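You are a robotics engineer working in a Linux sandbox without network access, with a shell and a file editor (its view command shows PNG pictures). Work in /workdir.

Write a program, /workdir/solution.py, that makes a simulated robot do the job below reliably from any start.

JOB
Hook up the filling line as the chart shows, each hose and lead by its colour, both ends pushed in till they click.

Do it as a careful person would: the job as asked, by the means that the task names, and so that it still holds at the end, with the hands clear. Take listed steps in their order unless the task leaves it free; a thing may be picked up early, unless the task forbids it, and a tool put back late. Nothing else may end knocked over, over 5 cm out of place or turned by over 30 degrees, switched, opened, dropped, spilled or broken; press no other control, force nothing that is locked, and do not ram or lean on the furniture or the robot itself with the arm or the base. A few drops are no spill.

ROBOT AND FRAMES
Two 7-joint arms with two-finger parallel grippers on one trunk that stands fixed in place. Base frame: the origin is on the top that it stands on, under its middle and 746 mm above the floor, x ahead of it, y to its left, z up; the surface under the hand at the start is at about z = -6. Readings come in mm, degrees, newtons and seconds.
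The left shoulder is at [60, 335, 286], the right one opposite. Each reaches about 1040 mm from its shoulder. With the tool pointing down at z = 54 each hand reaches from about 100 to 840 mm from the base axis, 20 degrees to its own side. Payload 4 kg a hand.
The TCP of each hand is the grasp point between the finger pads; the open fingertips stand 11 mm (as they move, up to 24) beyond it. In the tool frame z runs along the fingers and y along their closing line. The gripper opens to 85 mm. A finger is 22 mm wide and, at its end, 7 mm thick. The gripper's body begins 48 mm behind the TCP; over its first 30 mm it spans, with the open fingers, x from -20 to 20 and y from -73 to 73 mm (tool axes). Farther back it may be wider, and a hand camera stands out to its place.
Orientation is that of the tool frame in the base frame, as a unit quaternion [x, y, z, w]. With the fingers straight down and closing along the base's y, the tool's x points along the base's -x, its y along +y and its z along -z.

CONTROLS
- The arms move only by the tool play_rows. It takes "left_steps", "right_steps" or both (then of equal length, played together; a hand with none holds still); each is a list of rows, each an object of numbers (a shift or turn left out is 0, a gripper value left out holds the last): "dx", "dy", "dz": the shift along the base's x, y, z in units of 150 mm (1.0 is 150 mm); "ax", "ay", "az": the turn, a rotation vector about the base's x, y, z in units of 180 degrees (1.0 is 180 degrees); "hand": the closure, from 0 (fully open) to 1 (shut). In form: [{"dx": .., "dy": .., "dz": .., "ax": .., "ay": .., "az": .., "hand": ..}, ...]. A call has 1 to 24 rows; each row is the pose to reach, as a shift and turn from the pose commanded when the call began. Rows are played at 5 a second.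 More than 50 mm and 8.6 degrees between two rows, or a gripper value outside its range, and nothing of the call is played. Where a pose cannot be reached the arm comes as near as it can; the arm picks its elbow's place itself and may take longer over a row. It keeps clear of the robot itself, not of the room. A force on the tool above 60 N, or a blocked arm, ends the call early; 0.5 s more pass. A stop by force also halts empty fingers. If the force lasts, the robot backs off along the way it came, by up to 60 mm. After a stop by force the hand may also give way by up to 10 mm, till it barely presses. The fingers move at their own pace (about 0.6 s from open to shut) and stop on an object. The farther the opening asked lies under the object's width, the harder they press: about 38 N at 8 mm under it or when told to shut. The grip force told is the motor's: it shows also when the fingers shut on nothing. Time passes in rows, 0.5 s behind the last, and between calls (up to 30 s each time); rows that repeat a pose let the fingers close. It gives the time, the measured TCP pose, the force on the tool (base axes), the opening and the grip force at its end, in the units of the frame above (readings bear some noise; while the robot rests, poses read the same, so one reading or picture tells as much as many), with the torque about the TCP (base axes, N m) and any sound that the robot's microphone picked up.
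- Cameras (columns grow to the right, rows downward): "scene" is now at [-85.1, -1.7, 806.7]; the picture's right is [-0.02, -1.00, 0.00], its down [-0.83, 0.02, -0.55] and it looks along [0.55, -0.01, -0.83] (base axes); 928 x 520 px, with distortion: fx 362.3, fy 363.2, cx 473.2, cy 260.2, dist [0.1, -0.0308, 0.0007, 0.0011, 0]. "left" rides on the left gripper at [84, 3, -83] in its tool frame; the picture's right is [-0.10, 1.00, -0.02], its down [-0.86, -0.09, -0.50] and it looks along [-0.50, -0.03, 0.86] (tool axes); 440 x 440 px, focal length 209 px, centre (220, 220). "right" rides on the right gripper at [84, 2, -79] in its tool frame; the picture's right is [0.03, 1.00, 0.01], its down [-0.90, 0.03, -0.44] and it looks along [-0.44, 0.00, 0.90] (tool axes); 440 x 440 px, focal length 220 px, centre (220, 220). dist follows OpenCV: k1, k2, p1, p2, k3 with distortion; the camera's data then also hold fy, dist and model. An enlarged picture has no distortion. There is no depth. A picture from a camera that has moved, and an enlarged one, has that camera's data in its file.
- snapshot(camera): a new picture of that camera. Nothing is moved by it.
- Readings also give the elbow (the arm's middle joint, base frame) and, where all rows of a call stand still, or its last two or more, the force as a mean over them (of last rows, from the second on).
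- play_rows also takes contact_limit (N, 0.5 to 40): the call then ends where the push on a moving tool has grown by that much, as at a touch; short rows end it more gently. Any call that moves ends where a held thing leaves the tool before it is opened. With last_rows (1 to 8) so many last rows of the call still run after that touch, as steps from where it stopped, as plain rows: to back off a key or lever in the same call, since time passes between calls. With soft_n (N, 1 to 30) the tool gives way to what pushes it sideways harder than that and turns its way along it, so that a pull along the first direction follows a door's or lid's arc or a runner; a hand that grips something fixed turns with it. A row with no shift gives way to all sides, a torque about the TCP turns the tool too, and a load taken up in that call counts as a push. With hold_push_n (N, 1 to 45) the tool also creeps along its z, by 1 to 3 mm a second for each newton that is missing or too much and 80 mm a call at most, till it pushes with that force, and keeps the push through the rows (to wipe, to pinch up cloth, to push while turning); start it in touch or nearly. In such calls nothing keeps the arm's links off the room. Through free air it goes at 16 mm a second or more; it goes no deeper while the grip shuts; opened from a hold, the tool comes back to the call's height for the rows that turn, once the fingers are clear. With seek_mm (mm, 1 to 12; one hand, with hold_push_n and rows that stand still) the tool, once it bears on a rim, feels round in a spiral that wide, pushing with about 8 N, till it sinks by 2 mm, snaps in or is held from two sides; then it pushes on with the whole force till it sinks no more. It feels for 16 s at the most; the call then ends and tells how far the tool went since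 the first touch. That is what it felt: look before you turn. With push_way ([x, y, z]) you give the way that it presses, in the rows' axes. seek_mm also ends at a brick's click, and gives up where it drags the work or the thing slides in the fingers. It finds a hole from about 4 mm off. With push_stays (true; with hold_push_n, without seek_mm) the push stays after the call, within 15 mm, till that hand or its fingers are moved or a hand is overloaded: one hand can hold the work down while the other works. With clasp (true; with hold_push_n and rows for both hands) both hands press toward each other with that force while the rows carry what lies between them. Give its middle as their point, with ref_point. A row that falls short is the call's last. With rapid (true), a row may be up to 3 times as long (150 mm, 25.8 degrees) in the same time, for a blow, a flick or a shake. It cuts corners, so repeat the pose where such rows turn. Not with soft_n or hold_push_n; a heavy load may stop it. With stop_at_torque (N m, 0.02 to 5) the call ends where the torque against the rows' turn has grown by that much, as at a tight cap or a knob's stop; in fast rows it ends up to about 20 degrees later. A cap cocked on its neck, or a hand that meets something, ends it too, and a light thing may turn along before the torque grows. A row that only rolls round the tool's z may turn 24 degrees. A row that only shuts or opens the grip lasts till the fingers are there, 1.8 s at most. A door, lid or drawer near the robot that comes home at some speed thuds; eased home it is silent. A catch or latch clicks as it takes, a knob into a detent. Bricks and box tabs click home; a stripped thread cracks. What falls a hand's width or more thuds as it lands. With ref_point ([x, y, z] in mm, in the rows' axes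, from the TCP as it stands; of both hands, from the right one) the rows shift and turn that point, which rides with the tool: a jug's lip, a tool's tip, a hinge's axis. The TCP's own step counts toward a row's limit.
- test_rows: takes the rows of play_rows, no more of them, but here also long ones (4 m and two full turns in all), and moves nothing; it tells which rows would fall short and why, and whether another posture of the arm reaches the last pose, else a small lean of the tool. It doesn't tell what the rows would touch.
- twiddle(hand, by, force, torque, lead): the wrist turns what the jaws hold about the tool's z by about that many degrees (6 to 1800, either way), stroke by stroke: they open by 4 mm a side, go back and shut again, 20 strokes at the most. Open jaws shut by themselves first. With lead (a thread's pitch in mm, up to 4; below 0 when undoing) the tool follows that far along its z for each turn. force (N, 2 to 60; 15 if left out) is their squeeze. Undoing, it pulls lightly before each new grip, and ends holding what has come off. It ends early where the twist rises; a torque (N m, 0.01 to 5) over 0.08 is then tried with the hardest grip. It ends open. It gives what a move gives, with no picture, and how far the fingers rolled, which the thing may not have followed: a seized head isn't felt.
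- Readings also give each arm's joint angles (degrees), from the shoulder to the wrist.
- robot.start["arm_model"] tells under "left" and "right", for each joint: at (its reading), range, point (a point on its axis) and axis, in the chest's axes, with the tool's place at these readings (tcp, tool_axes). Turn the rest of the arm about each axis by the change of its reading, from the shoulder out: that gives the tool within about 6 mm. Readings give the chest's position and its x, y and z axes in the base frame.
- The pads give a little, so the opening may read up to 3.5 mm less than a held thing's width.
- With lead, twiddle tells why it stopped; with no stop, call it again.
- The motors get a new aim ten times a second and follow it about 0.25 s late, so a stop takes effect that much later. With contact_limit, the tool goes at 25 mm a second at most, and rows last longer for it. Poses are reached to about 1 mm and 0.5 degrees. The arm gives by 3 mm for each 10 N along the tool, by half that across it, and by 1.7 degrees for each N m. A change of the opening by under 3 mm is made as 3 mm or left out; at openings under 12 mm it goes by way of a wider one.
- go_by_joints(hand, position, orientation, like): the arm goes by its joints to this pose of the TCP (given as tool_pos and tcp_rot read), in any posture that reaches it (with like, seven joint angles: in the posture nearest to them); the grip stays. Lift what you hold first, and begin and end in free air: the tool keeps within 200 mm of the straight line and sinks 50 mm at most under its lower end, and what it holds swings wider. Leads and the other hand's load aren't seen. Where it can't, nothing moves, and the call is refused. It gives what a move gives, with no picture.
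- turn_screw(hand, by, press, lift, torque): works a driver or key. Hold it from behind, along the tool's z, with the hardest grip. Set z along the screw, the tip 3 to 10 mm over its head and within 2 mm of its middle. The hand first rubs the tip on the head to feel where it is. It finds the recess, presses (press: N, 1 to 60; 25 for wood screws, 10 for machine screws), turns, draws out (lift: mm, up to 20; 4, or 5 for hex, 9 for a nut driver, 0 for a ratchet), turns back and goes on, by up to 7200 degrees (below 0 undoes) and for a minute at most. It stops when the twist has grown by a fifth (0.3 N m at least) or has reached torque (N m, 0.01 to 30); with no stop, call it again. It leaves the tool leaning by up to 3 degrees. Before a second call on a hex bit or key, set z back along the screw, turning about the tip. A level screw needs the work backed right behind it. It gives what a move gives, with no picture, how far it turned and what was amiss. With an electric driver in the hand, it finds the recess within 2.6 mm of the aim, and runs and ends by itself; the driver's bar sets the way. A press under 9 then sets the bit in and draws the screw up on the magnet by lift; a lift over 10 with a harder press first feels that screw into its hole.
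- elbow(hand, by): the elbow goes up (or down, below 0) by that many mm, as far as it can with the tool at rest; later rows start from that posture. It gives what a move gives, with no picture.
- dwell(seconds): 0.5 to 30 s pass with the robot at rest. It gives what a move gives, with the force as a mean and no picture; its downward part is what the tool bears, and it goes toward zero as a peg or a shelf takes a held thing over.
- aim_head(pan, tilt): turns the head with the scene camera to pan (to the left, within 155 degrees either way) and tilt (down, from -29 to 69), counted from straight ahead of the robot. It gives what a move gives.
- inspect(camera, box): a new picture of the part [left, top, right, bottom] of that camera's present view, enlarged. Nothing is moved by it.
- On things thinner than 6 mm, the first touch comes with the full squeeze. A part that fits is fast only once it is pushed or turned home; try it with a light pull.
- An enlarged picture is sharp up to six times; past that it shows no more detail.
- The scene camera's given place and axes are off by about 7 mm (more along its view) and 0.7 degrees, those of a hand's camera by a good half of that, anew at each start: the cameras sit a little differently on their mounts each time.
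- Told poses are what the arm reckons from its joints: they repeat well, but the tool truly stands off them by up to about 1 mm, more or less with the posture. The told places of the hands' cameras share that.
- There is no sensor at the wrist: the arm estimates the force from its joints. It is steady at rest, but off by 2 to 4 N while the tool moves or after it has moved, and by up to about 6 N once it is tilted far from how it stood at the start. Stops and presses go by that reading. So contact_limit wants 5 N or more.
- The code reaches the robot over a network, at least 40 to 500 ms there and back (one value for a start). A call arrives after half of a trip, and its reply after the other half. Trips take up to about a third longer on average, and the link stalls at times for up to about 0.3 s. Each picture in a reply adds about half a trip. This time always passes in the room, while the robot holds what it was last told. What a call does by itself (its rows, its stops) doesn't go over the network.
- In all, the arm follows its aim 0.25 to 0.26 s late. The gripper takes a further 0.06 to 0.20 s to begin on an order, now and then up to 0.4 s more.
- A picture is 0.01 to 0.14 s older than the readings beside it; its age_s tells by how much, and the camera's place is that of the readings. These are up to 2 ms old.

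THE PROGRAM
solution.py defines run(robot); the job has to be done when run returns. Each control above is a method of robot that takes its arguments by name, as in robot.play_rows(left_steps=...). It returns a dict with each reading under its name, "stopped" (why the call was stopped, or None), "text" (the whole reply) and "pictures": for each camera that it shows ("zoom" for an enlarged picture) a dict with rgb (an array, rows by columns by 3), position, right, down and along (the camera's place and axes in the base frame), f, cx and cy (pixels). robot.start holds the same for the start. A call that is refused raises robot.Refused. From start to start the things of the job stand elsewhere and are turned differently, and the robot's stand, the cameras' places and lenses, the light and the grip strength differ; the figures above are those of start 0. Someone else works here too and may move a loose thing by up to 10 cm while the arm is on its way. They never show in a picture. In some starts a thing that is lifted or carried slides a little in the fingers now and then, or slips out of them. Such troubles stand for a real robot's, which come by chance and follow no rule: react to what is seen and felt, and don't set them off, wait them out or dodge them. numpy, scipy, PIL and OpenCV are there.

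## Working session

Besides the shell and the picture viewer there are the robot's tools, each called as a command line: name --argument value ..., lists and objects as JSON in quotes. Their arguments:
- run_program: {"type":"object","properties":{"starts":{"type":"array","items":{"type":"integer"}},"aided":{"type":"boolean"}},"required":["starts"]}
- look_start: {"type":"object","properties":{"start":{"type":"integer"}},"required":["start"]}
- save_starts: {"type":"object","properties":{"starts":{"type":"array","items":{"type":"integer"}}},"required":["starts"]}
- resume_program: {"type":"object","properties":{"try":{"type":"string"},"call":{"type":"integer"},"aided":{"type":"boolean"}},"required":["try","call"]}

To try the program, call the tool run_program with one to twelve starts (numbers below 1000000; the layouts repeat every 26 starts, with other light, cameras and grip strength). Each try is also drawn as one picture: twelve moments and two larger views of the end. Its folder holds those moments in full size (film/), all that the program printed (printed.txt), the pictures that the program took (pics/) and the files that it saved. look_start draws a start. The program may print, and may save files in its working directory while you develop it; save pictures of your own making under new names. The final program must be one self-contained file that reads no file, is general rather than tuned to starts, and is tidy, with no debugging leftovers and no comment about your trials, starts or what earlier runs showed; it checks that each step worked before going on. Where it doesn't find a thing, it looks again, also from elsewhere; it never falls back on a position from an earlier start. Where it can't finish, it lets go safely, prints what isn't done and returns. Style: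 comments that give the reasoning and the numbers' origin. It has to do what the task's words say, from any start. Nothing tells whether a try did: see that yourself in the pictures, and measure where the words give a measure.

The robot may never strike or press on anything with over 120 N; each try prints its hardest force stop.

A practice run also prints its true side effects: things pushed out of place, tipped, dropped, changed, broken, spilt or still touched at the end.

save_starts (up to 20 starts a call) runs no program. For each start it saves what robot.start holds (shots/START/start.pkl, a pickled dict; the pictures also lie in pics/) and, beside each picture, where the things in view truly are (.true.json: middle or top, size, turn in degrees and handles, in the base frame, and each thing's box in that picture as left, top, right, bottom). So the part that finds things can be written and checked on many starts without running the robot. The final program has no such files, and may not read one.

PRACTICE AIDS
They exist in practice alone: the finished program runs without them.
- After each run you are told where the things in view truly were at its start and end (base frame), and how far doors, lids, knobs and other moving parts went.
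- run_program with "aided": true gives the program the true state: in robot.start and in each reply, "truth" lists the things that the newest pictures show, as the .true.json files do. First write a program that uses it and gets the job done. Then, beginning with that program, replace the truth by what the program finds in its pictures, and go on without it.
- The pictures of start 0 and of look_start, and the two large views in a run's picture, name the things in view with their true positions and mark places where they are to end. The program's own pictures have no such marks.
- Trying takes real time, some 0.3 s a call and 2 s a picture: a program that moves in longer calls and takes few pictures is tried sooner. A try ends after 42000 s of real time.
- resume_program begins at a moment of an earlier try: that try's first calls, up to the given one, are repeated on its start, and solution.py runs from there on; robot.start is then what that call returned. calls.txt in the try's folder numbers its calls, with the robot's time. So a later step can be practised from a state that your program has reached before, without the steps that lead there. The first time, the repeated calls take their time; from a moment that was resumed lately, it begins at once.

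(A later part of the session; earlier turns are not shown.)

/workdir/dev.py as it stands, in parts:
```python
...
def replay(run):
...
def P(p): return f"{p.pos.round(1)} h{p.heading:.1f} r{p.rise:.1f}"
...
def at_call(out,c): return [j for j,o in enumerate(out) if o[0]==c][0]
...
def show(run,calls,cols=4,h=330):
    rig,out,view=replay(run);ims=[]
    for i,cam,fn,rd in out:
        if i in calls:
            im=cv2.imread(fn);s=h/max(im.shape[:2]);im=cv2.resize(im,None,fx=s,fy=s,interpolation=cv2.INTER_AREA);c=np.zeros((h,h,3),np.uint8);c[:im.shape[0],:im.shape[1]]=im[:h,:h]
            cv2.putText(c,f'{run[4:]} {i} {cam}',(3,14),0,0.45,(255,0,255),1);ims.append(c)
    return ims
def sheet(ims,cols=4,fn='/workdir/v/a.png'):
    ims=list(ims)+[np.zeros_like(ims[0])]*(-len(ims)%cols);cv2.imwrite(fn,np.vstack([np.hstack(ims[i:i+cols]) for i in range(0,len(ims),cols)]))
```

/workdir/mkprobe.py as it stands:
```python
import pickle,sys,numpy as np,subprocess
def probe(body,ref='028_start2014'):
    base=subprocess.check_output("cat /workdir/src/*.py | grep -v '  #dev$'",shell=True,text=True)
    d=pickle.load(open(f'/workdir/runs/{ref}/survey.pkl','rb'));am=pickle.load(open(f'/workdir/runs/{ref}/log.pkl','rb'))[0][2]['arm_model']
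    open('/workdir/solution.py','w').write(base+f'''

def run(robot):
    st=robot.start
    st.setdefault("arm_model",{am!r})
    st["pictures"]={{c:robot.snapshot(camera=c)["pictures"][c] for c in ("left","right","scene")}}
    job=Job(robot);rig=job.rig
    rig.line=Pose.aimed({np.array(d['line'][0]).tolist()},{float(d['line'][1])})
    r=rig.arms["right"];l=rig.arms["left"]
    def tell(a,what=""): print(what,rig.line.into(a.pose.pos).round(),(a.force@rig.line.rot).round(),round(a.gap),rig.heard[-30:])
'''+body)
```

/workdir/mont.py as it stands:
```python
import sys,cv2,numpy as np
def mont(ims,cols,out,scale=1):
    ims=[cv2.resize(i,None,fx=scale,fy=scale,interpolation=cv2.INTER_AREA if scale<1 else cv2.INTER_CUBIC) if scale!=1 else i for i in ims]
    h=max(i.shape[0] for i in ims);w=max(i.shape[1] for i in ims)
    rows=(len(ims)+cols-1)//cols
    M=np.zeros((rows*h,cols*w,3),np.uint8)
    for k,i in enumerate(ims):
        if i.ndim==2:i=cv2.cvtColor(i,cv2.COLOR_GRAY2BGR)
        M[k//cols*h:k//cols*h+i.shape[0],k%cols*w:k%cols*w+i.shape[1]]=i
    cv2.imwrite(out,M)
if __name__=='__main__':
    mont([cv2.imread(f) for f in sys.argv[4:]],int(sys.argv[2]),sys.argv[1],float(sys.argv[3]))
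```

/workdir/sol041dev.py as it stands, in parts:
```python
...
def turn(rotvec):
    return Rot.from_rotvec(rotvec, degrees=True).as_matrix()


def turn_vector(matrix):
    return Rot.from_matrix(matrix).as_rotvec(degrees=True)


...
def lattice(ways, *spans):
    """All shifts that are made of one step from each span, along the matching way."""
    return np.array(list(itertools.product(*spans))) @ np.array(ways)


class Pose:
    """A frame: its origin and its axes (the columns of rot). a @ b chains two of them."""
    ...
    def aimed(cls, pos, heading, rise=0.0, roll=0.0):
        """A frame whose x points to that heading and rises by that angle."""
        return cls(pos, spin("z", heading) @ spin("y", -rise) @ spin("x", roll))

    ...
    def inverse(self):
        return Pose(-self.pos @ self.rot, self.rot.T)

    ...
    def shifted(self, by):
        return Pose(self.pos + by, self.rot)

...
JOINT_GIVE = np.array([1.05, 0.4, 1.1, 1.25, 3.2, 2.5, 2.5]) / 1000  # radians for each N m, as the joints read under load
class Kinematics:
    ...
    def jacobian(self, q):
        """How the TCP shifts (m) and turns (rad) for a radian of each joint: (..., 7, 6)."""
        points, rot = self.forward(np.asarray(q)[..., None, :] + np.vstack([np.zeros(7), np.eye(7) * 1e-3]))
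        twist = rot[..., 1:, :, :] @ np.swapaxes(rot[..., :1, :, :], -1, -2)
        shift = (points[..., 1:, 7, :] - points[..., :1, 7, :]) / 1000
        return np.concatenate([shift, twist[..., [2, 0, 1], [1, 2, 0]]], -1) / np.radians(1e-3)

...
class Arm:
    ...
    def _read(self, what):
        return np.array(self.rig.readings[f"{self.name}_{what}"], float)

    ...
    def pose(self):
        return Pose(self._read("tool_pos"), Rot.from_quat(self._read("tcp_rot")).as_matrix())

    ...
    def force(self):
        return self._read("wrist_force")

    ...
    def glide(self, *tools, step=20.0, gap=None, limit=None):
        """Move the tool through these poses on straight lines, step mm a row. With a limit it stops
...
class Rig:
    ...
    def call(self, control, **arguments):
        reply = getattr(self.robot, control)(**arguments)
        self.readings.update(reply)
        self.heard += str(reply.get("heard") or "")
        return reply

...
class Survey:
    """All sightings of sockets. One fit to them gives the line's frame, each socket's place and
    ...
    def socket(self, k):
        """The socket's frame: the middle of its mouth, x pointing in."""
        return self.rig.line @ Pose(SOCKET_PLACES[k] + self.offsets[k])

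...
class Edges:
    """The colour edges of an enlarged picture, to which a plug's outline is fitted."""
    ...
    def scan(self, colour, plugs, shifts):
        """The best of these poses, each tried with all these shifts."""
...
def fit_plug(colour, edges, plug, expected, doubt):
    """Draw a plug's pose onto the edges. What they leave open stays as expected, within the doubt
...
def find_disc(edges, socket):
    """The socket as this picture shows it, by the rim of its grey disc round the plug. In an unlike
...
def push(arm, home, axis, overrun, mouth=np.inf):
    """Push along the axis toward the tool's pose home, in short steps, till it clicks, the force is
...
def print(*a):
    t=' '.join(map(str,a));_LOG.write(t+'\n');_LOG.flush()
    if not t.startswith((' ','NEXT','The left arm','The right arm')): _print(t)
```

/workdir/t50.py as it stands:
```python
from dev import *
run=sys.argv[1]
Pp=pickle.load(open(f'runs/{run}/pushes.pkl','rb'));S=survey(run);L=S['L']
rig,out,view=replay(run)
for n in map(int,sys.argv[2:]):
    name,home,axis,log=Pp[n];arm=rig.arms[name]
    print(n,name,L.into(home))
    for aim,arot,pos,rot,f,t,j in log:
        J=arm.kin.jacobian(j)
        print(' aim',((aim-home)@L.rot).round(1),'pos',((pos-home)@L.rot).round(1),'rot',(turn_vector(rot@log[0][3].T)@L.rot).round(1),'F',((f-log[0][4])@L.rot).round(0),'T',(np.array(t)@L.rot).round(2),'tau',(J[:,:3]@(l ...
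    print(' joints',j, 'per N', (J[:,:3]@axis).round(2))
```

resume_program --try "041_start6020" --call 93

```text
start 6020: the program ran to its end; ended at 158 s after 7 calls; force stops 0; side effects: red hose a is still touched; red hose is still touched; picture: runs/042_start6020/film.png
truly, at the start (base frame, mm): red hose middle [730.0, -39.0, -4.0]; red coupler middle [849.0, -51.0, -1.0], turned 88.0 degrees; red coupler middle [613.0, -13.0, -1.0], turned -106.0 degrees; yellow hose middle [777.0, 93.0, -4.0]; yellow coupler middle [891.0, 80.0, -1.0], turned -92.0 degrees; yellow coupler middle [667.0, 122.0, -1.0], turned 74.0 degrees; blue hose middle [751.0, 201.0, -5.0]; blue coupler middle [899.0, 127.0, -1.0], turned -142.0 degrees; blue coupler middle [606.0, 148.0, -1.0], turned 137.0 degrees; green hose middle [332.0, 161.0, -5.0]; green coupler middle [482.0, 249.0, -1.0], turned 136.0 degrees; green coupler middle [165.0, 161.0, -1.0], turned -109.0 degrees; white lead middle [284.0, 47.0, -5.0]; white plug middle [466.0, -12.0, -2.0], turned -120.0 degrees; white plug middle [109.0, 11.0, -2.0], turned 127.0 degrees; black lead middle [242.0, -23.0, -6.0]
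truly, at the end (base frame, mm): red hose middle [784.0, 7.0, 26.0]; red coupler middle [820.0, -104.0, 39.0], turned 15.0 degrees; red coupler middle [706.0, 91.0, 2.0], turned -155.0 degrees; yellow hose middle [777.0, 93.0, -4.0]; yellow coupler middle [891.0, 80.0, -1.0], turned 88.0 degrees; yellow coupler middle [667.0, 122.0, -1.0], turned 74.0 degrees; blue hose middle [751.0, 201.0, -5.0]; blue coupler middle [899.0, 127.0, -1.0], turned -142.0 degrees; blue coupler middle [606.0, 148.0, -1.0], turned 137.0 degrees; green hose middle [332.0, 161.0, -5.0]; green coupler middle [482.0, 249.0, -1.0], turned 136.0 degrees; green coupler middle [165.0, 161.0, -1.0], turned -109.0 degrees; white lead middle [284.0, 47.0, -5.0]; white plug middle [466.0, -12.0, -2.0], turned -120.0 degrees; white plug middle [109.0, 11.0, -2.0], turned 127.0 degrees; black lead middle [242.0, -23.0, -6.0]
[ 0.16173654 -1.11776237 -0.07426079 -0.07128018  0.01367484 -0.05982619]
20 True None [ 0.1 -0.4  0.2] [-19.   2.   0.] 
26 True None [ 0.1 -0.3  0.2] [-24.  -1.  -0.] 
30 True None [ 0.1 -0.4  0.2] [-28.   1.  -0.] 
34 False stopped in row 1 (right hand): the arm was blocked; the commanded pose is now the measured one [ 0.2 -0.4  0.2] [ 1.  0. -1.] 
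t: 158.1
left_tool_pos: [257.5, 216.2, 625.6]
left_tcp_rot: [0.769, 0.565, 0.073, 0.289]
left_wrist_force: [-0.5, -1.2, 1.7]
left_wrist_torque: [0.29, 0.07, -0.02]
left_finger_gap: 26.1
left_grip_force: 0.1
left_joint angles: [0.4, -24.1, 0.0, 72.1, 158.3, -102.8, 96.6]
left_elbow: [-111.9, 337.0, 669.8]
right_tool_pos: [810.3, -72.9, 53.1]
right_tcp_rot: [0.678, 0.685, 0.129, 0.234]
right_wrist_force: [0.3, -0.9, -1.1]
right_wrist_torque: [0.24, -0.05, 0.13]
right_finger_gap: 9.4
right_grip_force: 41.8
right_joint angles: [32.0, 66.5, 15.0, 49.8, 11.0, 42.2, 55.3]
right_elbow: [391.0, -129.9,
```

```bash
cd /workdir && cat > p1.py <<'E'
from mkprobe import probe
probe('''
    a=r;axis=rig.line.ahead;base=a.aim;p0=a.pose.pos
    for F in (30,38,45):
        rep=rig.call("play_rows",right_steps=[{}]*20,hold_push_n=F,push_way=axis.tolist())
        print(F,rig.readings["stopped"],((a.pose.pos-p0)@rig.line.rot).round(1),(a.force@rig.line.rot).round(),rig.heard)
        print([l for l in rep["text"].splitlines() if not l.startswith(("left","right_t","right_j","right_e","chest","head"))])
''','041_start6020')
E
python3 p1.py
```

```text
(no output)
```

resume_program --try "041_start6020" --call 93

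```text
start 6020: the program ran to its end; ended at 168 s after 6 calls; force stops 0; side effects: red hose a is still touched; red hose is still touched; picture: runs/043_start6020/film.png
truly, at the start (base frame, mm): red hose middle [730.0, -39.0, -4.0]; red coupler middle [849.0, -51.0, -1.0], turned 88.0 degrees; red coupler middle [613.0, -13.0, -1.0], turned -106.0 degrees; yellow hose middle [777.0, 93.0, -4.0]; yellow coupler middle [891.0, 80.0, -1.0], turned -92.0 degrees; yellow coupler middle [667.0, 122.0, -1.0], turned 74.0 degrees; blue hose middle [751.0, 201.0, -5.0]; blue coupler middle [899.0, 127.0, -1.0], turned -142.0 degrees; blue coupler middle [606.0, 148.0, -1.0], turned 137.0 degrees; green hose middle [332.0, 161.0, -5.0]; green coupler middle [482.0, 249.0, -1.0], turned 136.0 degrees; green coupler middle [165.0, 161.0, -1.0], turned -109.0 degrees; white lead middle [284.0, 47.0, -5.0]; white plug middle [466.0, -12.0, -2.0], turned -120.0 degrees; white plug middle [109.0, 11.0, -2.0], turned 127.0 degrees; black lead middle [242.0, -23.0, -6.0]
truly, at the end (base frame, mm): red hose middle [779.0, 7.0, 32.0]; red coupler middle [820.0, -104.0, 39.0], turned 17.0 degrees; red coupler middle [705.0, 92.0, 3.0], turned -170.0 degrees; yellow hose middle [777.0, 93.0, -4.0]; yellow coupler middle [891.0, 80.0, -1.0], turned 88.0 degrees; yellow coupler middle [667.0, 122.0, -1.0], turned 74.0 degrees; blue hose middle [751.0, 201.0, -5.0]; blue coupler middle [899.0, 127.0, -1.0], turned -142.0 degrees; blue coupler middle [606.0, 148.0, -1.0], turned 137.0 degrees; green hose middle [332.0, 161.0, -5.0]; green coupler middle [482.0, 249.0, -1.0], turned 136.0 degrees; green coupler middle [165.0, 161.0, -1.0], turned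 -109.0 degrees; white lead middle [284.0, 47.0, -5.0]; white plug middle [466.0, -12.0, -2.0], turned -120.0 degrees; white plug middle [109.0, 11.0, -2.0], turned 127.0 degrees; black lead middle [242.0, -23.0, -6.0]
30 None [ 1.  -1.6  0.2] [-30.   8.  -0.] 
['t: 158.1', 'right_wrist_force: [6.2, 30.2, -0.1]', 'right_mean force: [5.77, 25.62, 0.19]', 'right_wrist_torque: [0.49, 0.23, 0.44]', 'right_finger_gap: 9.4', 'right_grip_force: 41.7', "right joints allow a turn about the tool's z of: [270.0, -140.0]"]
38 stopped in row 20 (right hand): the arm was blocked; the commanded pose is now the measured one [ 1.2 -2.4  0.4] [-1.  1.  1.] 
['t: 163.4', 'right_wrist_force: [0.8, 0.9, 0.9]', 'right_mean force: [7.27, 37.43, -1.23]', 'right_wrist_torque: [0.04, 0.21, 0.04]', 'right_finger_gap: 9.4', 'right_grip_force: 41.9', "right joints allow a turn about the tool's z of: [270.0, -140.0]", 'stops so far: 1', 'stopped in row 20 (right hand): the arm was blocked; the commanded pose is now the measured one']
45 stopped in row 20 (right hand): the arm was blocked; the commanded pose is now the measured one [ 2.8 -3.2  1.2] [-1.  2. -2.] 
['t: 168.4', 'right_wrist_force: [1.6, 1.2, -1.6]', 'right_mean force: [11.01, 35.63, -4.91]', 'right_wrist_torque: [-0.11, 0.25, 0.12]', 'right_finger_gap: 9.4', 'right_grip_force: 42.0', "right joints allow a turn about the tool's z of: [280.0, -140.0]", 'stops so far: 2', 'stopped in row 20 (right hand): the arm was blocked; the commanded pose is now the measured one']
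```

```bash
cd /workdir && cat > p1.py <<'E'
from mkprobe import probe
probe('''
    a=r;axis=rig.line.ahead;base=a.aim;p0=a.pose.pos;home=a.pose.shifted(2.9*axis)
    def say(w): print(w,rig.readings["stopped"],((a.pose.pos-p0)@rig.line.rot).round(1),(a.force@rig.line.rot).round(),a.gap,rig.heard)
    jac=a.kin.jacobian(a.joints)
    give=(jac.T*JOINT_GIVE@jac)[:,:3]*np.repeat([1000,np.degrees(1)],3)[:,None]
    def at(F):
        s=F*give@axis
        return Pose(base.pos+s[:3],turn(s[3:])@base.rot)
    for F in range(-3,-30,-3):
        a.glide(at(F),step=5);say(F)
        if (a.pose.pos-p0)@axis<-3.5: break
    a.glide(Pose(home.pos+((a.pose.pos-home.pos)@axis)*axis,home.rot),step=8);say("rest")
    print(push(a,home,axis,6));say("end")
''','041_start6020')
E
python3 p1.py
```

```text
(no output)
```

resume_program --try "041_start6020" --call 93

```text
start 6020: the program ran to its end; ended at 188 s after 34 calls; force stops 0; side effects: red hose a is still touched; red hose is still touched; picture: runs/044_start6020/film.png
truly, at the start (base frame, mm): red hose middle [730.0, -39.0, -4.0]; red coupler middle [849.0, -51.0, -1.0], turned 88.0 degrees; red coupler middle [613.0, -13.0, -1.0], turned -106.0 degrees; yellow hose middle [777.0, 93.0, -4.0]; yellow coupler middle [891.0, 80.0, -1.0], turned -92.0 degrees; yellow coupler middle [667.0, 122.0, -1.0], turned 74.0 degrees; blue hose middle [751.0, 201.0, -5.0]; blue coupler middle [899.0, 127.0, -1.0], turned -142.0 degrees; blue coupler middle [606.0, 148.0, -1.0], turned 137.0 degrees; green hose middle [332.0, 161.0, -5.0]; green coupler middle [482.0, 249.0, -1.0], turned 136.0 degrees; green coupler middle [165.0, 161.0, -1.0], turned -109.0 degrees; white lead middle [284.0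, 47.0, -5.0]; white plug middle [466.0, -12.0, -2.0], turned -120.0 degrees; white plug middle [109.0, 11.0, -2.0], turned 127.0 degrees; black lead middle [242.0, -23.0, -6.0]
truly, at the end (base frame, mm): red hose middle [786.0, 8.0, 26.0]; red coupler middle [820.0, -103.0, 40.0], turned 16.0 degrees; red coupler middle [711.0, 94.0, 2.0], turned -152.0 degrees; yellow hose middle [777.0, 97.0, -4.0]; yellow coupler middle [891.0, 80.0, -1.0], turned -94.0 degrees; yellow coupler middle [666.0, 124.0, -1.0], turned 76.0 degrees; blue hose middle [751.0, 201.0, -5.0]; blue coupler middle [899.0, 127.0, -1.0], turned -142.0 degrees; blue coupler middle [606.0, 148.0, -1.0], turned 137.0 degrees; green hose middle [332.0, 161.0, -5.0]; green coupler middle [482.0, 249.0, -1.0], turned 136.0 degrees; green coupler middle [165.0, 161.0, -1.0], turned -109.0 degrees; white lead middle [284.0, 47.0, -5.0]; white plug middle [466.0, -12.0, -2.0], turned -120.0 degrees; white plug middle [109.0, 11.0, -2.0], turned 127.0 degrees; black lead middle [242.0, -23.0, -6.0]
-3 None [-0.1 -0.1  0. ] [ 3.  2. -0.] 9.4 
-6 None [-0.1  0.  -0.1] [7. 1. 0.] 9.4 
-9 None [-0.2  0.3 -0.1] [10. -0.  0.] 9.4 
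-12 None [-0.2  0.4 -0.2] [13. -0.  0.] 9.4 
-15 None [-0.3  0.5 -0.2] [16.  1. -0.] 9.0 
-18 None [-26.1  -2.6   4.7] [-1.  2. -1.] 9.0 
rest None [-26.1   0.1   0.1] [-1.  2. -1.] 9.0 
(False, np.float64(48.88459570160566))
end None [-0.5 -0.6  0.8] [-3.  3. -2.] 9.0
```

```bash
cd /workdir && cat > p1.py <<'E'
from mkprobe import probe
probe('''
    a=r;axis=rig.line.ahead;base=a.aim;p0=a.pose.pos;home=a.pose.shifted(2.9*axis)
    def say(w): print(w,rig.readings["stopped"],((a.pose.pos-p0)@rig.line.rot).round(1),(a.force@rig.line.rot).round(),a.gap,rig.heard)
    jac=a.kin.jacobian(a.joints)
    give=(jac.T*JOINT_GIVE@jac)[:,:3]*np.repeat([1000,np.degrees(1)],3)[:,None]
    print((rig.line.rot.T@give[:3]@rig.line.rot).round(2))
    def at(*F):
        s=give@rig.line.rot@np.array(F,float)
        return Pose(base.pos+s[:3],turn(s[3:])@base.rot)
    for F in ((0,0,-4),(0,0,-8),(10,0,-4),(20,0,-4),(26,0,-4),(26,0,-8),(26,0,0),(26,6,0),(26,-6,0),(26,0,0)):
        a.glide(at(*F),step=5);say(F)
        if rig.heard: break
    else:
        for F in (32,38,44):
            a.glide(*[at(F,0,0)]*4,at(26,0,0),step=5);say(F)
            if rig.heard: break
    a.glide(a.pose,step=8);say("rest")
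''','041_start6020')
E
python3 p1.py
```

```text
(no output)
```

resume_program --try "041_start6020" --call 93

```text
start 6020: the program ran to its end; ended at 171 s after 17 calls; force stops 0; side effects: red hose a is still touched; red hose is still touched; picture: runs/045_start6020/film.png
truly, at the start (base frame, mm): red hose middle [730.0, -39.0, -4.0]; red coupler middle [849.0, -51.0, -1.0], turned 88.0 degrees; red coupler middle [613.0, -13.0, -1.0], turned -106.0 degrees; yellow hose middle [777.0, 93.0, -4.0]; yellow coupler middle [891.0, 80.0, -1.0], turned -92.0 degrees; yellow coupler middle [667.0, 122.0, -1.0], turned 74.0 degrees; blue hose middle [751.0, 201.0, -5.0]; blue coupler middle [899.0, 127.0, -1.0], turned -142.0 degrees; blue coupler middle [606.0, 148.0, -1.0], turned 137.0 degrees; green hose middle [332.0, 161.0, -5.0]; green coupler middle [482.0, 249.0, -1.0], turned 136.0 degrees; green coupler middle [165.0, 161.0, -1.0], turned -109.0 degrees; white lead middle [284.0, 47.0, -5.0]; white plug middle [466.0, -12.0, -2.0], turned -120.0 degrees; white plug middle [109.0, 11.0, -2.0], turned 127.0 degrees; black lead middle [242.0, -23.0, -6.0]
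truly, at the end (base frame, mm): red hose middle [784.0, 7.0, 25.0]; red coupler middle [820.0, -104.0, 39.0], turned 16.0 degrees; red coupler middle [707.0, 91.0, 1.0], turned -154.0 degrees; yellow hose middle [777.0, 93.0, -4.0]; yellow coupler middle [891.0, 80.0, -1.0], turned 88.0 degrees; yellow coupler middle [667.0, 122.0, -1.0], turned 74.0 degrees; blue hose middle [751.0, 201.0, -5.0]; blue coupler middle [899.0, 127.0, -1.0], turned -142.0 degrees; blue coupler middle [606.0, 148.0, -1.0], turned 137.0 degrees; green hose middle [332.0, 161.0, -5.0]; green coupler middle [482.0, 249.0, -1.0], turned 136.0 degrees; green coupler middle [165.0, 161.0, -1.0], turned -109.0 degrees; white lead middle [284.0, 47.0, -5.0]; white plug middle [466.0, -12.0, -2.0], turned -120.0 degrees; white plug middle [109.0, 11.0, -2.0], turned 127.0 degrees; black lead middle [242.0, -23.0, -6.0]
[[ 1.12  0.11 -0.07]
 [ 0.11  0.42  0.35]
 [-0.07  0.35  0.5 ]]
(0, 0, -4) None [-0.  -0.2  0. ] [-1.  2. -0.] 9.4 
(0, 0, -8) None [-0.  -0.5 -0.3] [-2.  4.  2.] 9.4 
(10, 0, -4) None [-0.  -0.5 -0.1] [-9.  3.  0.] 9.4 
(20, 0, -4) None [-0.  -0.7 -0.1] [-19.   3.  -0.] 9.4 
(26, 0, -4) None [-0.  -0.7  0.1] [-24.   3.  -0.] 9.4 
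(26, 0, -8) None [ 0.1 -0.8  0.1] [-25.   4.  -0.] 9.4 
(26, 0, 0) None [-0.  -0.8  0.1] [-24.  -1.  -1.] 9.4 
(26, 6, 0) None [-0.  -0.6  0.1] [-25.  -5.  -1.] 9.4 
(26, -6, 0) None [ 0.1 -0.7  0. ] [-25.   4.  -1.] 9.4 
(26, 0, 0) None [ 0.1 -0.8  0. ] [-24.  -1.  -1.] 9.4 
32 None [ 0.1 -0.8  0. ] [-25.   1.  -2.] 9.4 
38 None [ 0.2 -0.8  0. ] [-25.   1.  -1.] 9.4 
44 None [ 0.2 -0.9 -0.1] [-25.   1.  -1.] 9.4 
rest None [ 0.2 -0.9 -0.2] [-2.  2. -1.] 9.4
```

```bash
cd /workdir && rm -f v/a.png && python3 - <<'E'
from dev import *
rig,out,view=replay('041_start6020')
calls=[o[0] for o in out]
print([c for c in calls if c<120], [c for c in calls if c>545])
ims=show('041_start6020',[78,80,89,111]+[c for c in calls if 553<c<563][:4],h=440)
sheet(ims,4)
E
```

```text
[7, 13, 16, 18, 20, 22, 27, 29, 31, 33, 35, 38, 39, 40, 43, 44, 48, 54, 78, 80, 87, 111, 115, 116, 119] [551, 554, 557, 560, 562, 564, 566, 568, 570, 572, 574, 576, 578, 584, 600, 603, 605, 607, 609, 611, 613, 615, 617, 619, 621, 623, 625, 628]
```

View /workdir/v/a.png

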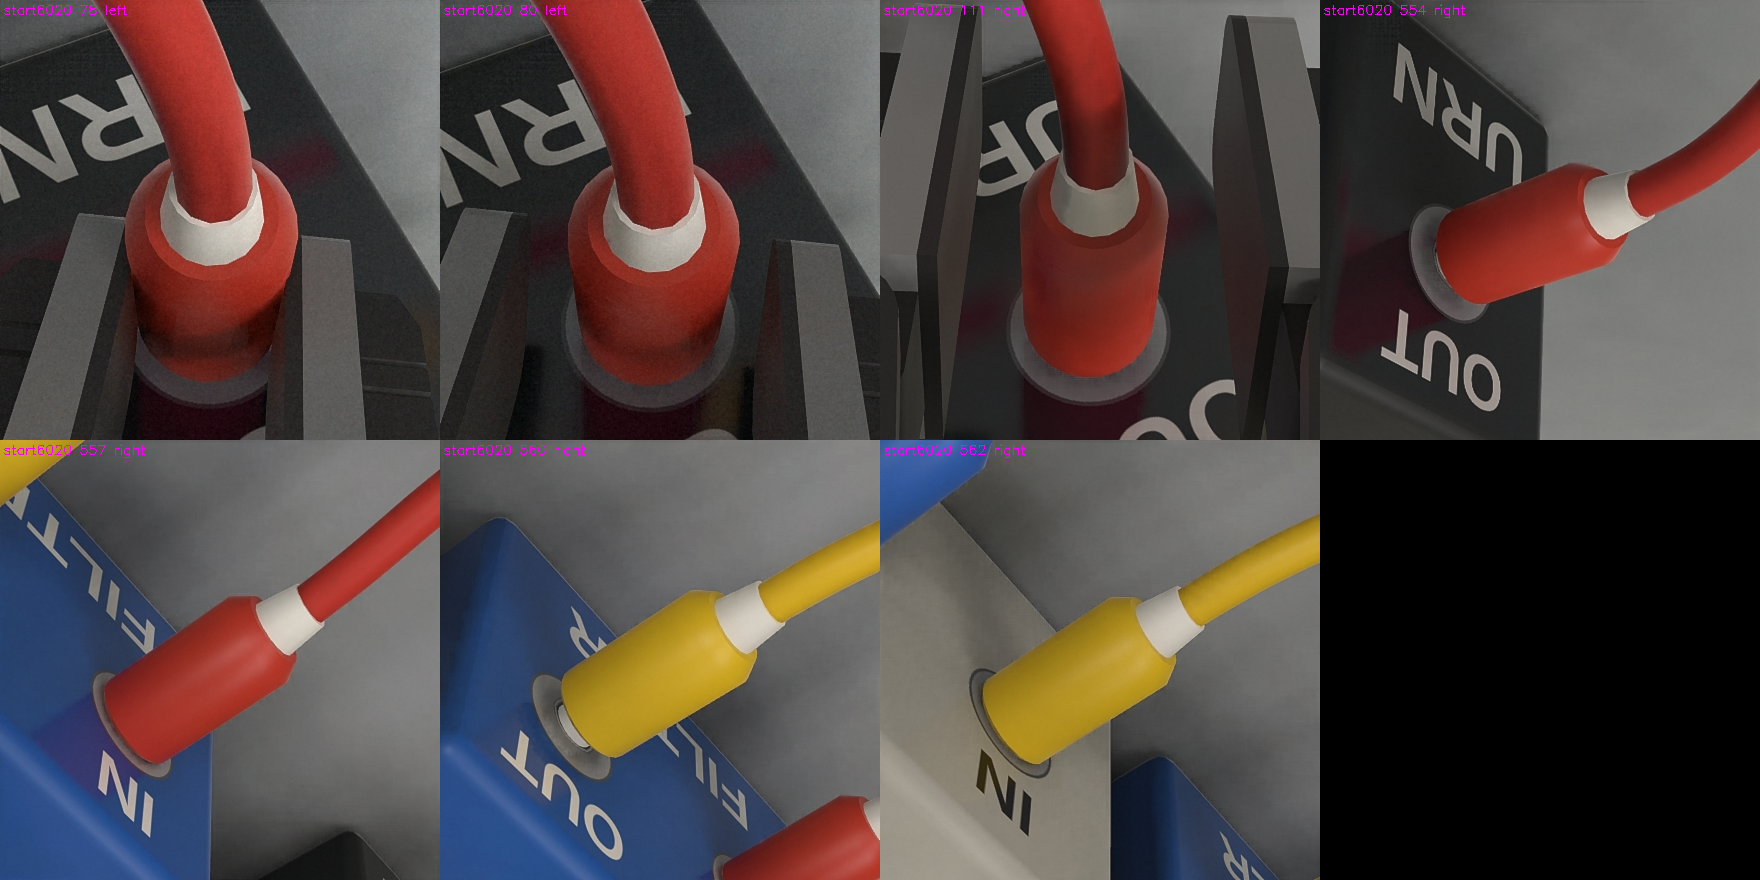

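```bash
cd /workdir && cat > p1.py <<'E'
from mkprobe import probe
probe('''
    a=r;axis=rig.line.ahead;base=a.aim;p0=a.pose.pos;home=a.pose.shifted(2.9*axis)
    def say(w): print(w,rig.readings["stopped"],((a.pose.pos-p0)@rig.line.rot).round(1),(turn_vector(a.pose.rot@base.rot.T)@rig.line.rot).round(1),(a.force@rig.line.rot).round(),(a._read("wrist_torque")@rig.line.rot).round(2),a.gap,rig.heard)
    jac=a.kin.jacobian(a.joints)
    give=(jac.T*JOINT_GIVE@jac)[:,:3]*np.repeat([1000,np.degrees(1)],3)[:,None]
    def at(F,y,z):
        s=give@axis*F
        return Pose(base.pos+s[:3]+rig.line.rot@[0,y,z],turn(s[3:])@base.rot)
    for F in ((0,0,-2),(0,0,-4),(10,0,-4),(20,0,-4),(26,0,-4),(26,0,-6),(26,0,-3),(26,-3,-3),(26,3,-3),(26,0,-3)):
        a.glide(at(*F),step=5);say(F)
        if rig.heard: break
    else:
        for F in (32,38,44):
            a.glide(*[at(F,0,-3)]*4,at(26,0,-3),step=5);say(F)
            if rig.heard: break
    a.glide(a.pose,step=8);say("rest")
''','041_start6020')
E
python3 p1.py
```

```text
(no output)
```

resume_program --try "041_start6020" --call 93

```text
start 6020: the program ran to its end; ended at 171 s after 17 calls; force stops 0; side effects: red hose a is still touched; red hose is still touched; picture: runs/046_start6020/film.png
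truly, at the start (base frame, mm): red hose middle [730.0, -39.0, -4.0]; red coupler middle [849.0, -51.0, -1.0], turned 88.0 degrees; red coupler middle [613.0, -13.0, -1.0], turned -106.0 degrees; yellow hose middle [777.0, 93.0, -4.0]; yellow coupler middle [891.0, 80.0, -1.0], turned -92.0 degrees; yellow coupler middle [667.0, 122.0, -1.0], turned 74.0 degrees; blue hose middle [751.0, 201.0, -5.0]; blue coupler middle [899.0, 127.0, -1.0], turned -142.0 degrees; blue coupler middle [606.0, 148.0, -1.0], turned 137.0 degrees; green hose middle [332.0, 161.0, -5.0]; green coupler middle [482.0, 249.0, -1.0], turned 136.0 degrees; green coupler middle [165.0, 161.0, -1.0], turned -109.0 degrees; white lead middle [284.0, 47.0, -5.0]; white plug middle [466.0, -12.0, -2.0], turned -120.0 degrees; white plug middle [109.0, 11.0, -2.0], turned 127.0 degrees; black lead middle [242.0, -23.0, -6.0]
truly, at the end (base frame, mm): red hose middle [785.0, 7.0, 25.0]; red coupler middle [821.0, -104.0, 39.0], turned 13.0 degrees; red coupler middle [707.0, 91.0, 1.0], turned -155.0 degrees; yellow hose middle [777.0, 93.0, -4.0]; yellow coupler middle [891.0, 80.0, -1.0], turned 88.0 degrees; yellow coupler middle [667.0, 122.0, -1.0], turned 74.0 degrees; blue hose middle [751.0, 201.0, -5.0]; blue coupler middle [899.0, 127.0, -1.0], turned -142.0 degrees; blue coupler middle [606.0, 148.0, -1.0], turned 137.0 degrees; green hose middle [332.0, 161.0, -5.0]; green coupler middle [482.0, 249.0, -1.0], turned 136.0 degrees; green coupler middle [165.0, 161.0, -1.0], turned -109.0 degrees; white lead middle [284.0, 47.0, -5.0]; white plug middle [466.0, -12.0, -2.0], turned -120.0 degrees; white plug middle [109.0, 11.0, -2.0], turned 127.0 degrees; black lead middle [242.0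, -23.0, -6.0]
(0, 0, -2) None [0.  0.  0.1] [ 0.   0.  -0.2] [-1. -0. -0.] [-0.07  0.05 -0.06] 9.4 
(0, 0, -4) None [-0.1  0.1 -0.1] [ 0.1 -0.  -0.2] [-1. -1.  1.] [-0.06  0.03 -0.08] 9.4 
(10, 0, -4) None [-0.2  0.2 -0.9] [ 0.6 -0.2  0.2] [-10.   1.   1.] [-0.18  0.12  0.05] 9.4 
(20, 0, -4) None [-0.2  0.3 -0.7] [ 0.1 -0.   0.2] [-19.   1.  -0.] [-0.08  0.36  0.21] 9.4 
(26, 0, -4) None [-0.1  0.4 -0.5] [-0.  -0.   0.2] [-25.   1.   1.] [-0.21  0.37  0.25] 9.4 
(26, 0, -6) None [-0.1  0.5 -0.6] [ 0.1 -0.2 -0. ] [-24.  -0.   3.] [-0.27  0.29  0.14] 9.4 
(26, 0, -3) None [-0.1  0.4 -0.5] [-0.  -0.   0.2] [-24.   1.   0.] [-0.16  0.37  0.25] 9.4 
(26, -3, -3) None [ 0.2 -0.5 -0.4] [0.3 0.  0.5] [-25.   6.   2.] [-0.25  0.37  0.36] 9.4 
(26, 3, -3) None [ 0.1  0.7 -0.3] [-0.2 -0.2 -0.3] [-24.  -5.   1.] [-0.23  0.42 -0.08] 9.4 
(26, 0, -3) None [ 0.2  0.6 -0.3] [-0.  -0.   0.1] [-25.  -0.  -0.] [-0.11  0.46  0.1 ] 9.4 
32 None [ 0.3  0.3 -0.4] [ 0.2 -0.2  0.4] [-25.  -0.  -0.] [-0.08  0.45  0.21] 9.4 
38 None [ 0.3  0.3 -0.4] [-0.1 -0.3  0.4] [-25.  -1.  -0.] [-0.04  0.36  0.19] 9.4 
44 None [ 0.4  0.2 -0.6] [ 0.2 -0.3  0.3] [-25.   0.   0.] [-0.07  0.39  0.24] 9.4 
rest None [ 0.4  0.3 -0.7] [ 0.3 -0.4  0.3] [-1.  1. -0.] [-0.23 -0.01  0.05] 9.4
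```

```bash
cd /workdir && cat > p1.py <<'E'
from mkprobe import probe
probe('''
    a=r;axis=rig.line.ahead;base=a.aim;p0=a.pose.pos;home=a.pose.shifted(2.9*axis)
    def say(w): print(w,str(rig.readings["stopped"])[:60],((a.pose.pos-p0)@rig.line.rot).round(1),(turn_vector(a.pose.rot@base.rot.T)@rig.line.rot).round(1),(a._read("mean force")@rig.line.rot).round(),a.gap,rig.heard)
    jac=a.kin.jacobian(a.joints)
    give=(jac.T*JOINT_GIVE@jac)[:,:3]*np.repeat([1000,np.degrees(1)],3)[:,None]
    def at(F,y,z):
        s=give@axis*F
        return Pose(base.pos+s[:3]+rig.line.rot@[0,y,z],turn(s[3:])@base.rot)
    for F in (36,42,48,54,60):
        a.glide(*[at(F,0,-1)]*8,step=5);say(F)
        if rig.heard: break
    a.glide(a.pose,step=8);say("rest")
''','041_start6020')
E
python3 p1.py
```

```text
(no output)
```

resume_program --try "041_start6020" --call 93

```text
start 6020: the program ran to its end; ended at 178 s after 9 calls; force stops 0; side effects: red hose a is still touched; red hose is still touched; picture: runs/047_start6020/film.png
truly, at the start (base frame, mm): red hose middle [730.0, -39.0, -4.0]; red coupler middle [849.0, -51.0, -1.0], turned 88.0 degrees; red coupler middle [613.0, -13.0, -1.0], turned -106.0 degrees; yellow hose middle [777.0, 93.0, -4.0]; yellow coupler middle [891.0, 80.0, -1.0], turned -92.0 degrees; yellow coupler middle [667.0, 122.0, -1.0], turned 74.0 degrees; blue hose middle [751.0, 201.0, -5.0]; blue coupler middle [899.0, 127.0, -1.0], turned -142.0 degrees; blue coupler middle [606.0, 148.0, -1.0], turned 137.0 degrees; green hose middle [332.0, 161.0, -5.0]; green coupler middle [482.0, 249.0, -1.0], turned 136.0 degrees; green coupler middle [165.0, 161.0, -1.0], turned -109.0 degrees; white lead middle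 [284.0, 47.0, -5.0]; white plug middle [466.0, -12.0, -2.0], turned -120.0 degrees; white plug middle [109.0, 11.0, -2.0], turned 127.0 degrees; black lead middle [242.0, -23.0, -6.0]
truly, at the end (base frame, mm): red hose middle [785.0, 7.0, 27.0]; red coupler middle [820.0, -104.0, 39.0], turned 14.0 degrees; red coupler middle [708.0, 91.0, 2.0], turned -155.0 degrees; yellow hose middle [777.0, 93.0, -4.0]; yellow coupler middle [891.0, 80.0, -1.0], turned 88.0 degrees; yellow coupler middle [667.0, 122.0, -1.0], turned 74.0 degrees; blue hose middle [751.0, 201.0, -5.0]; blue coupler middle [899.0, 127.0, -1.0], turned -142.0 degrees; blue coupler middle [606.0, 148.0, -1.0], turned 137.0 degrees; green hose middle [332.0, 161.0, -5.0]; green coupler middle [482.0, 249.0, -1.0], turned 136.0 degrees; green coupler middle [165.0, 161.0, -1.0], turned -109.0 degrees; white lead middle [284.0, 47.0, -5.0]; white plug middle [466.0, -12.0, -2.0], turned -120.0 degrees; white plug middle [109.0, 11.0, -2.0], turned 127.0 degrees; black lead middle [242.0, -23.0, -6.0]
36 stopped in row 16 (right hand): the arm was blocked; the com [ 0.2 -0.4  0.2] [-0.2  0.   0.5] [-34.   1.  -0.] 9.4 
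42 stopped in row 17 (right hand): the arm was blocked; the com [ 0.2 -0.5  0.1] [-0.  -0.1  0.5] [-39.   1.  -1.] 9.4 
48 stopped in row 18 (right hand): the arm was blocked; the com [ 0.5 -0.5  0.2] [-0.2  0.5  0.2] [-43.   1.  -2.] 9.4 
54 stopped in row 20 (right hand): the arm was blocked; the com [ 0.7 -0.1  0.1] [-0.5  1.2 -0.3] [-46.   4.  -3.] 9.4 
60 stopped in row 21 (right hand): the arm was blocked; the com [1.  0.1 0.2] [-0.4  2.  -0.9] [-47.   6.  -0.] 9.4 
rest None [0.9 0.2 0.1] [-0.5  1.8 -1. ] [-1.  1.  1.] 9.4
```

```bash
cd /workdir && cat > t52.py <<'E'
from dev import *
rig,out,view=replay('041_start6020');S=Survey(rig)
ims=[]
for c,k,col in ((78,0,'red'),(80,0,'red'),(87,0,'red'),(111,0,'red'),(554,0,'red'),(603,0,'red'),(560,2,'yellow'),(584,2,'yellow'),(600,2,'yellow'),(557,1,'red')):
    v=view(at_call(out,c));s=S.socket(k);e=Edges(v,rig.line,s.pos);s=find_disc(e,s)
    shifts=lattice(s.rot.T,np.arange(-8,2.1,0.4),np.linspace(-1,1,5),[0])
    first=e.scan(col,[s@Pose.aimed([0,0,0],h,r) for h in range(-12,13,3) for r in range(-12,13,3)],shifts)
    p,sup=fit_plug(col,e,first,s,(10,3,3,10,10))
    q=s.inverse()@p
    print(c,P(q),round(sup,2),'at mouth',q.out([-q.pos[0],0,0]).round(1),'neck',q.out([-29,0,0]).round(1))
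E
python3 t52.py | grep -v disc; grep -n "SHAPES =" -B3 -A8 src/*.py | cut -c1-200
```

```text
78 [-3.8 -1.1  0.6] h3.1 r-4.8 0.88 at mouth [-0.  -0.9  0.3] neck [-32.7  -2.7   3. ]
80 [-5.8 -1.2  1.8] h3.3 r-5.1 0.93 at mouth [-0.  -0.9  1.3] neck [-34.6  -2.9   4.4]
87 [-6.  -1.1  1.6] h3.3 r-5.1 0.99 at mouth [-0.  -0.8  1.1] neck [-34.9  -2.8   4.2]
111 [-6.3 -1.5  2.4] h4.1 r-5.2 0.98 at mouth [-0.  -1.1  1.9] neck [-35.1  -3.6   5.1]
554 [-5.3 -2.2  1.9] h4.1 r-5.1 0.97 at mouth [-0.  -1.8  1.5] neck [-34.1  -4.3   4.5]
603 [-6.9 -2.2  3. ] h4.1 r-5.1 0.99 at mouth [-0.  -1.7  2.3] neck [-35.8  -4.2   5.6]
560 [-4.  -0.1  0.6] h1.4 r-5.3 1.0 at mouth [-0.  -0.   0.2] neck [-32.9  -0.8   3.3]
584 [-5.6 -0.5  1.6] h1.0 r-4.5 0.99 at mouth [-0.  -0.4  1.1] neck [-34.5  -1.    3.9]
600 [-1.9 -0.4  1.5] h0.9 r-1.6 0.98 at mouth [-0.  -0.4  1.4] neck [-30.9  -0.9   2.3]
557 [-0.8 -0.8  1.3] h0.7 r0.1 0.99 at mouth [-0.  -0.8  1.3] neck [-29.8  -1.2   1.3]
src/g_cords.py-3-# A plug's frame: origin in the middle of its body's front, x along its nose or pin. Its parts, as
src/g_cords.py-4-# measured in pictures: the radii of body, pin and cord, and the lengths of pin and cord.
src/g_cords.py-5-Shape = namedtuple("Shape", "body pin cord nose reach")
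src/g_cords.py:6:SHAPES = {"red": Shape(8, 4, 3.5, 12, 195), "yellow": Shape(8, 4, 3.5, 12, 190),
src/g_cords.py-7-          "blue": Shape(8, 4, 3.5, 12, 310), "green": Shape(8, 4, 3.5, 12, 310),
src/g_cords.py-8-          "white": Shape(7, 1.75, 2, 14, 340), "black": Shape(7, 2.75, 2, 9.5, 340)}
src/g_cords.py-9-BODY, TAIL = 29.0, 36.0  # from the body's front to its back, and to where the cord begins
src/g_cords.py-10-KNEE = np.array([-TAIL - 20, 0, 0])  # a cord runs straight for about 20 mm before it bends
src/g_cords.py-11-
src/g_cords.py-12-# path: its cord in steps of 5 mm; under: for each colour that lies over it, how far along it first does
src/g_cords.py-13-Sighting = namedtuple("Sighting", "colour pose score path under")
src/g_cords.py-14-
```

```bash
cd /workdir && python3 t50.py 041_start6020 0 7 | sed 's/ tau.*//' | cut -c1-150
```

```text
0 left [-26.68  -9.61  62.54]
 aim [-15.1  -0.2   0.5] pos [-15.   -0.1   1.1] rot [0. 0. 0.] F [0. 0. 0.] T [-0.14  0.06 -0.18]
 aim [-12.1  -0.2   0.5] pos [-11.7  -0.1   0.8] rot [0.  0.7 0.4] F [ 3.  1. -2.] T [-0.13  0.21 -0.05]
 aim [-9.2 -0.1  0.4] pos [-10.2   0.2   0.1] rot [-0.1  0.1  0.1] F [-0.  1.  0.] T [-0.15  0.18  0.  ]
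 aim [-6.2 -0.1  0.4] pos [-9.3  0.4  0.2] rot [0.2 0.6 0.3] F [-3. -1.  0.] T [-0.16  0.3   0.  ]
 aim [-3.2 -0.6  0.6] pos [-9.3  0.2 -0. ] rot [0.1 0.4 0.5] F [-5. -3.  1.] T [0.01 0.4  0.21]
 aim [ 0.2 -2.2  1. ] pos [-8.8  0.1 -0. ] rot [0.1 0.6 0.5] F [-8. -2.  0.] T [-0.11  0.5   0.17]
 aim [ 3.3 -3.8  1.6] pos [-8.3  0.1 -0.1] rot [-0.1  0.1  0.3] F [-11.  -1.  -0.] T [-0.11  0.36  0.16]
 aim [ 6.3 -5.2  2.2] pos [-5.7 -0.7  0.1] rot [-0.1  0.3  0.3] F [-10.   0.  -1.] T [-0.12  0.35  0.15]
 aim [ 9.3 -6.7  2.9] pos [-5.6 -0.8  0.1] rot [0.1 0.3 0.5] F [-12.   2.  -3.] T [-0.03  0.41  0.27]
 aim [11.8 -8.   3.2] pos [-5.5 -0.8  0.1] rot [0.2 0.3 0.4] F [-14.   2.  -1.] T [-0.09  0.53  0.3 ]
 aim [14.7 -9.3  3.9] pos [-5.2 -0.5  0.2] rot [-0.1  0.2  0.1] F [-17.   5.  -2.] T [-0.07  0.38  0.25]
 aim [16.5 -9.7  4.7] pos [-5.3 -0.4  0.2] rot [-0.3  0.4  0.1] F [-20.   3.  -2.] T [-0.1   0.44  0.22]
 aim [ 19.1 -10.8   5.3] pos [-4.8 -0.7  0.2] rot [0.4 0.5 0.3] F [-20.   4.  -3.] T [-0.19  0.59  0.22]
 aim [ 21.1 -11.5   5.8] pos [-4.2 -1.   0.9] rot [0.  0.  0.2] F [-23.   5.  -4.] T [-0.16  0.48  0.16]
 aim [ 22.8 -12.1   6. ] pos [-4.2 -1.1  0.9] rot [0.1 0.1 0.3] F [-24.   4.  -3.] T [-0.13  0.52  0.12]
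 aim [ 22.8 -12.1   6. ] pos [-3.7 -1.3  1.3] rot [0.1 0.1 0.3] F [-24.   3.  -4.] T [-0.07  0.45  0.15]
 aim [ 22.8 -12.1   6. ] pos [-0.7 -1.9  2.4] rot [ 0.1 -0.   0.1] F [-19.   3.  -1.] T [-0.27  0.64  0.32]
 aim [ 25.3 -13.    6.8] pos [-0.7 -1.9  2.4] rot [ 0.1 -0.   0.1] F [-22.   3.  -0.] T [-0.26  0.62  0.23]
 aim [ 25.3 -13.    6.8] pos [ 3.9 -2.5  3.1] rot [ 0.2 -0.4 -0.1] F [-18.   7.  -3.] T [-0.11  0.46  0.21]
 joints [ 25.   68.7   1.9  50.1 140.8 -26.5 101.1] per N [ 0.73 -0.11 -0.45 -0.19 -0.12 -0.05 -0.  ]
7 left [ -25.23 -150.37   64.67]
 aim [-15.1  -0.    0.2] pos [-15.1   0.4  -0.2] rot [0. 0. 0.] F [0. 0. 0.] T [0.05 0.03 0.17]
 aim [-12.1  -0.    0.2] pos [-12.1   0.1  -0.4] rot [-0.1  0.1  0.1] F [-0.  1.  0.] T [-0.08  0.04  0.06]
 aim [-9.1 -0.   0.2] pos [-10.6   0.6  -0.2] rot [0.3 0.5 0.3] F [-3. -1.  1.] T [0.01 0.12 0.08]
 aim [-6.1 -0.9  0.7] pos [-10.4   0.5  -0.2] rot [0.1 0.4 0.5] F [-7. -1.  2.] T [0.01 0.25 0.09]
 aim [-3.1 -2.6  1.8] pos [-9.6  0.2 -0.2] rot [0.3 0.1 0.2] F [-9.  2. -0.] T [-0.08  0.3   0.  ]
 aim [-0.1 -4.2  2.8] pos [-7.9 -0.3  0.4] rot [0.3 0.2 0.4] F [-11.   2.   0.] T [0.15 0.29 0.1 ]
 aim [ 2.9 -5.8  3.8] pos [-7.3  0.2  0.4] rot [-0.1  0.3  0.2] F [-12.   2.  -2.] T [0.36 0.42 0.28]
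 aim [ 5.7 -7.3  4.7] pos [-6.8  0.1  0.4] rot [0.  0.2 0.2] F [-15.   4.  -3.] T [0.17 0.47 0.18]
 aim [ 7.5 -7.4  5.4] pos [-6.4  0.1  0.1] rot [ 0.1 -0.2  0.1] F [-19.   3.  -2.] T [0.22 0.52 0.15]
 aim [ 9.9 -8.3  6.1] pos [-6.3  0.1  0.3] rot [ 0.1 -0.   0.3] F [-21.   3.  -3.] T [0.2  0.59 0.15]
 aim [12.2 -9.1  6.8] pos [-5.8  0.1  1. ] rot [-0.   0.2  0.3] F [-22.   3.  -3.] T [0.17 0.67 0.12]
 aim [ 14.4 -10.    7.4] pos [-5.7  0.2  1.2] rot [0.  0.3 0. ] F [-25.   2.  -3.] T [0.3  0.72 0.22]
 aim [ 16.9 -11.3   8.1] pos [-4.9 -0.1  1.6] rot [0.1 0.2 0.2] F [-28.   2.  -3.] T [0.28 0.6  0.2 ]
 aim [ 19.6 -12.6   8.8] pos [-4.1 -0.3  2.4] rot [ 0.2 -0.2  0.3] F [-29.   2.  -4.] T [0.41 0.66 0.26]
 aim [ 21.8 -13.7   9.3] pos [-2.2 -0.2  2.7] rot [ 0.2 -0.1  0.3] F [-31.   2.  -2.] T [0.33 0.58 0.25]
 aim [ 21.8 -13.7   9.3] pos [-0.4 -0.3  3.1] rot [ 0.3 -0.2  0. ] F [-26.   6.  -3.] T [0.15 0.72 0.23]
 aim [ 23.4 -13.1  10. ] pos [-0.3 -0.2  3.1] rot [ 0.3 -0.   0. ] F [-29.   4.  -3.] T [0.21 0.77 0.21]
 aim [ 25.4 -13.6  10.7] pos [0.3 0.  3.1] rot [-0.1 -0.1  0.2] F [-31.   5.  -4.] T [0.24 0.62 0.27]
 aim [ 25.4 -13.6  10.7] pos [ 3.7 -0.3  3.6] rot [ 0.3 -0.5  0.2] F [-27.   6.  -3.] T [0.42 0.62 0.32]
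 joints [   5.    81.8  -75.    49.9 -125.5  -59.2   40.6] per N [ 0.59 -0.03 -0.31  0.12 -0.15  0.2  -0.  ]
```

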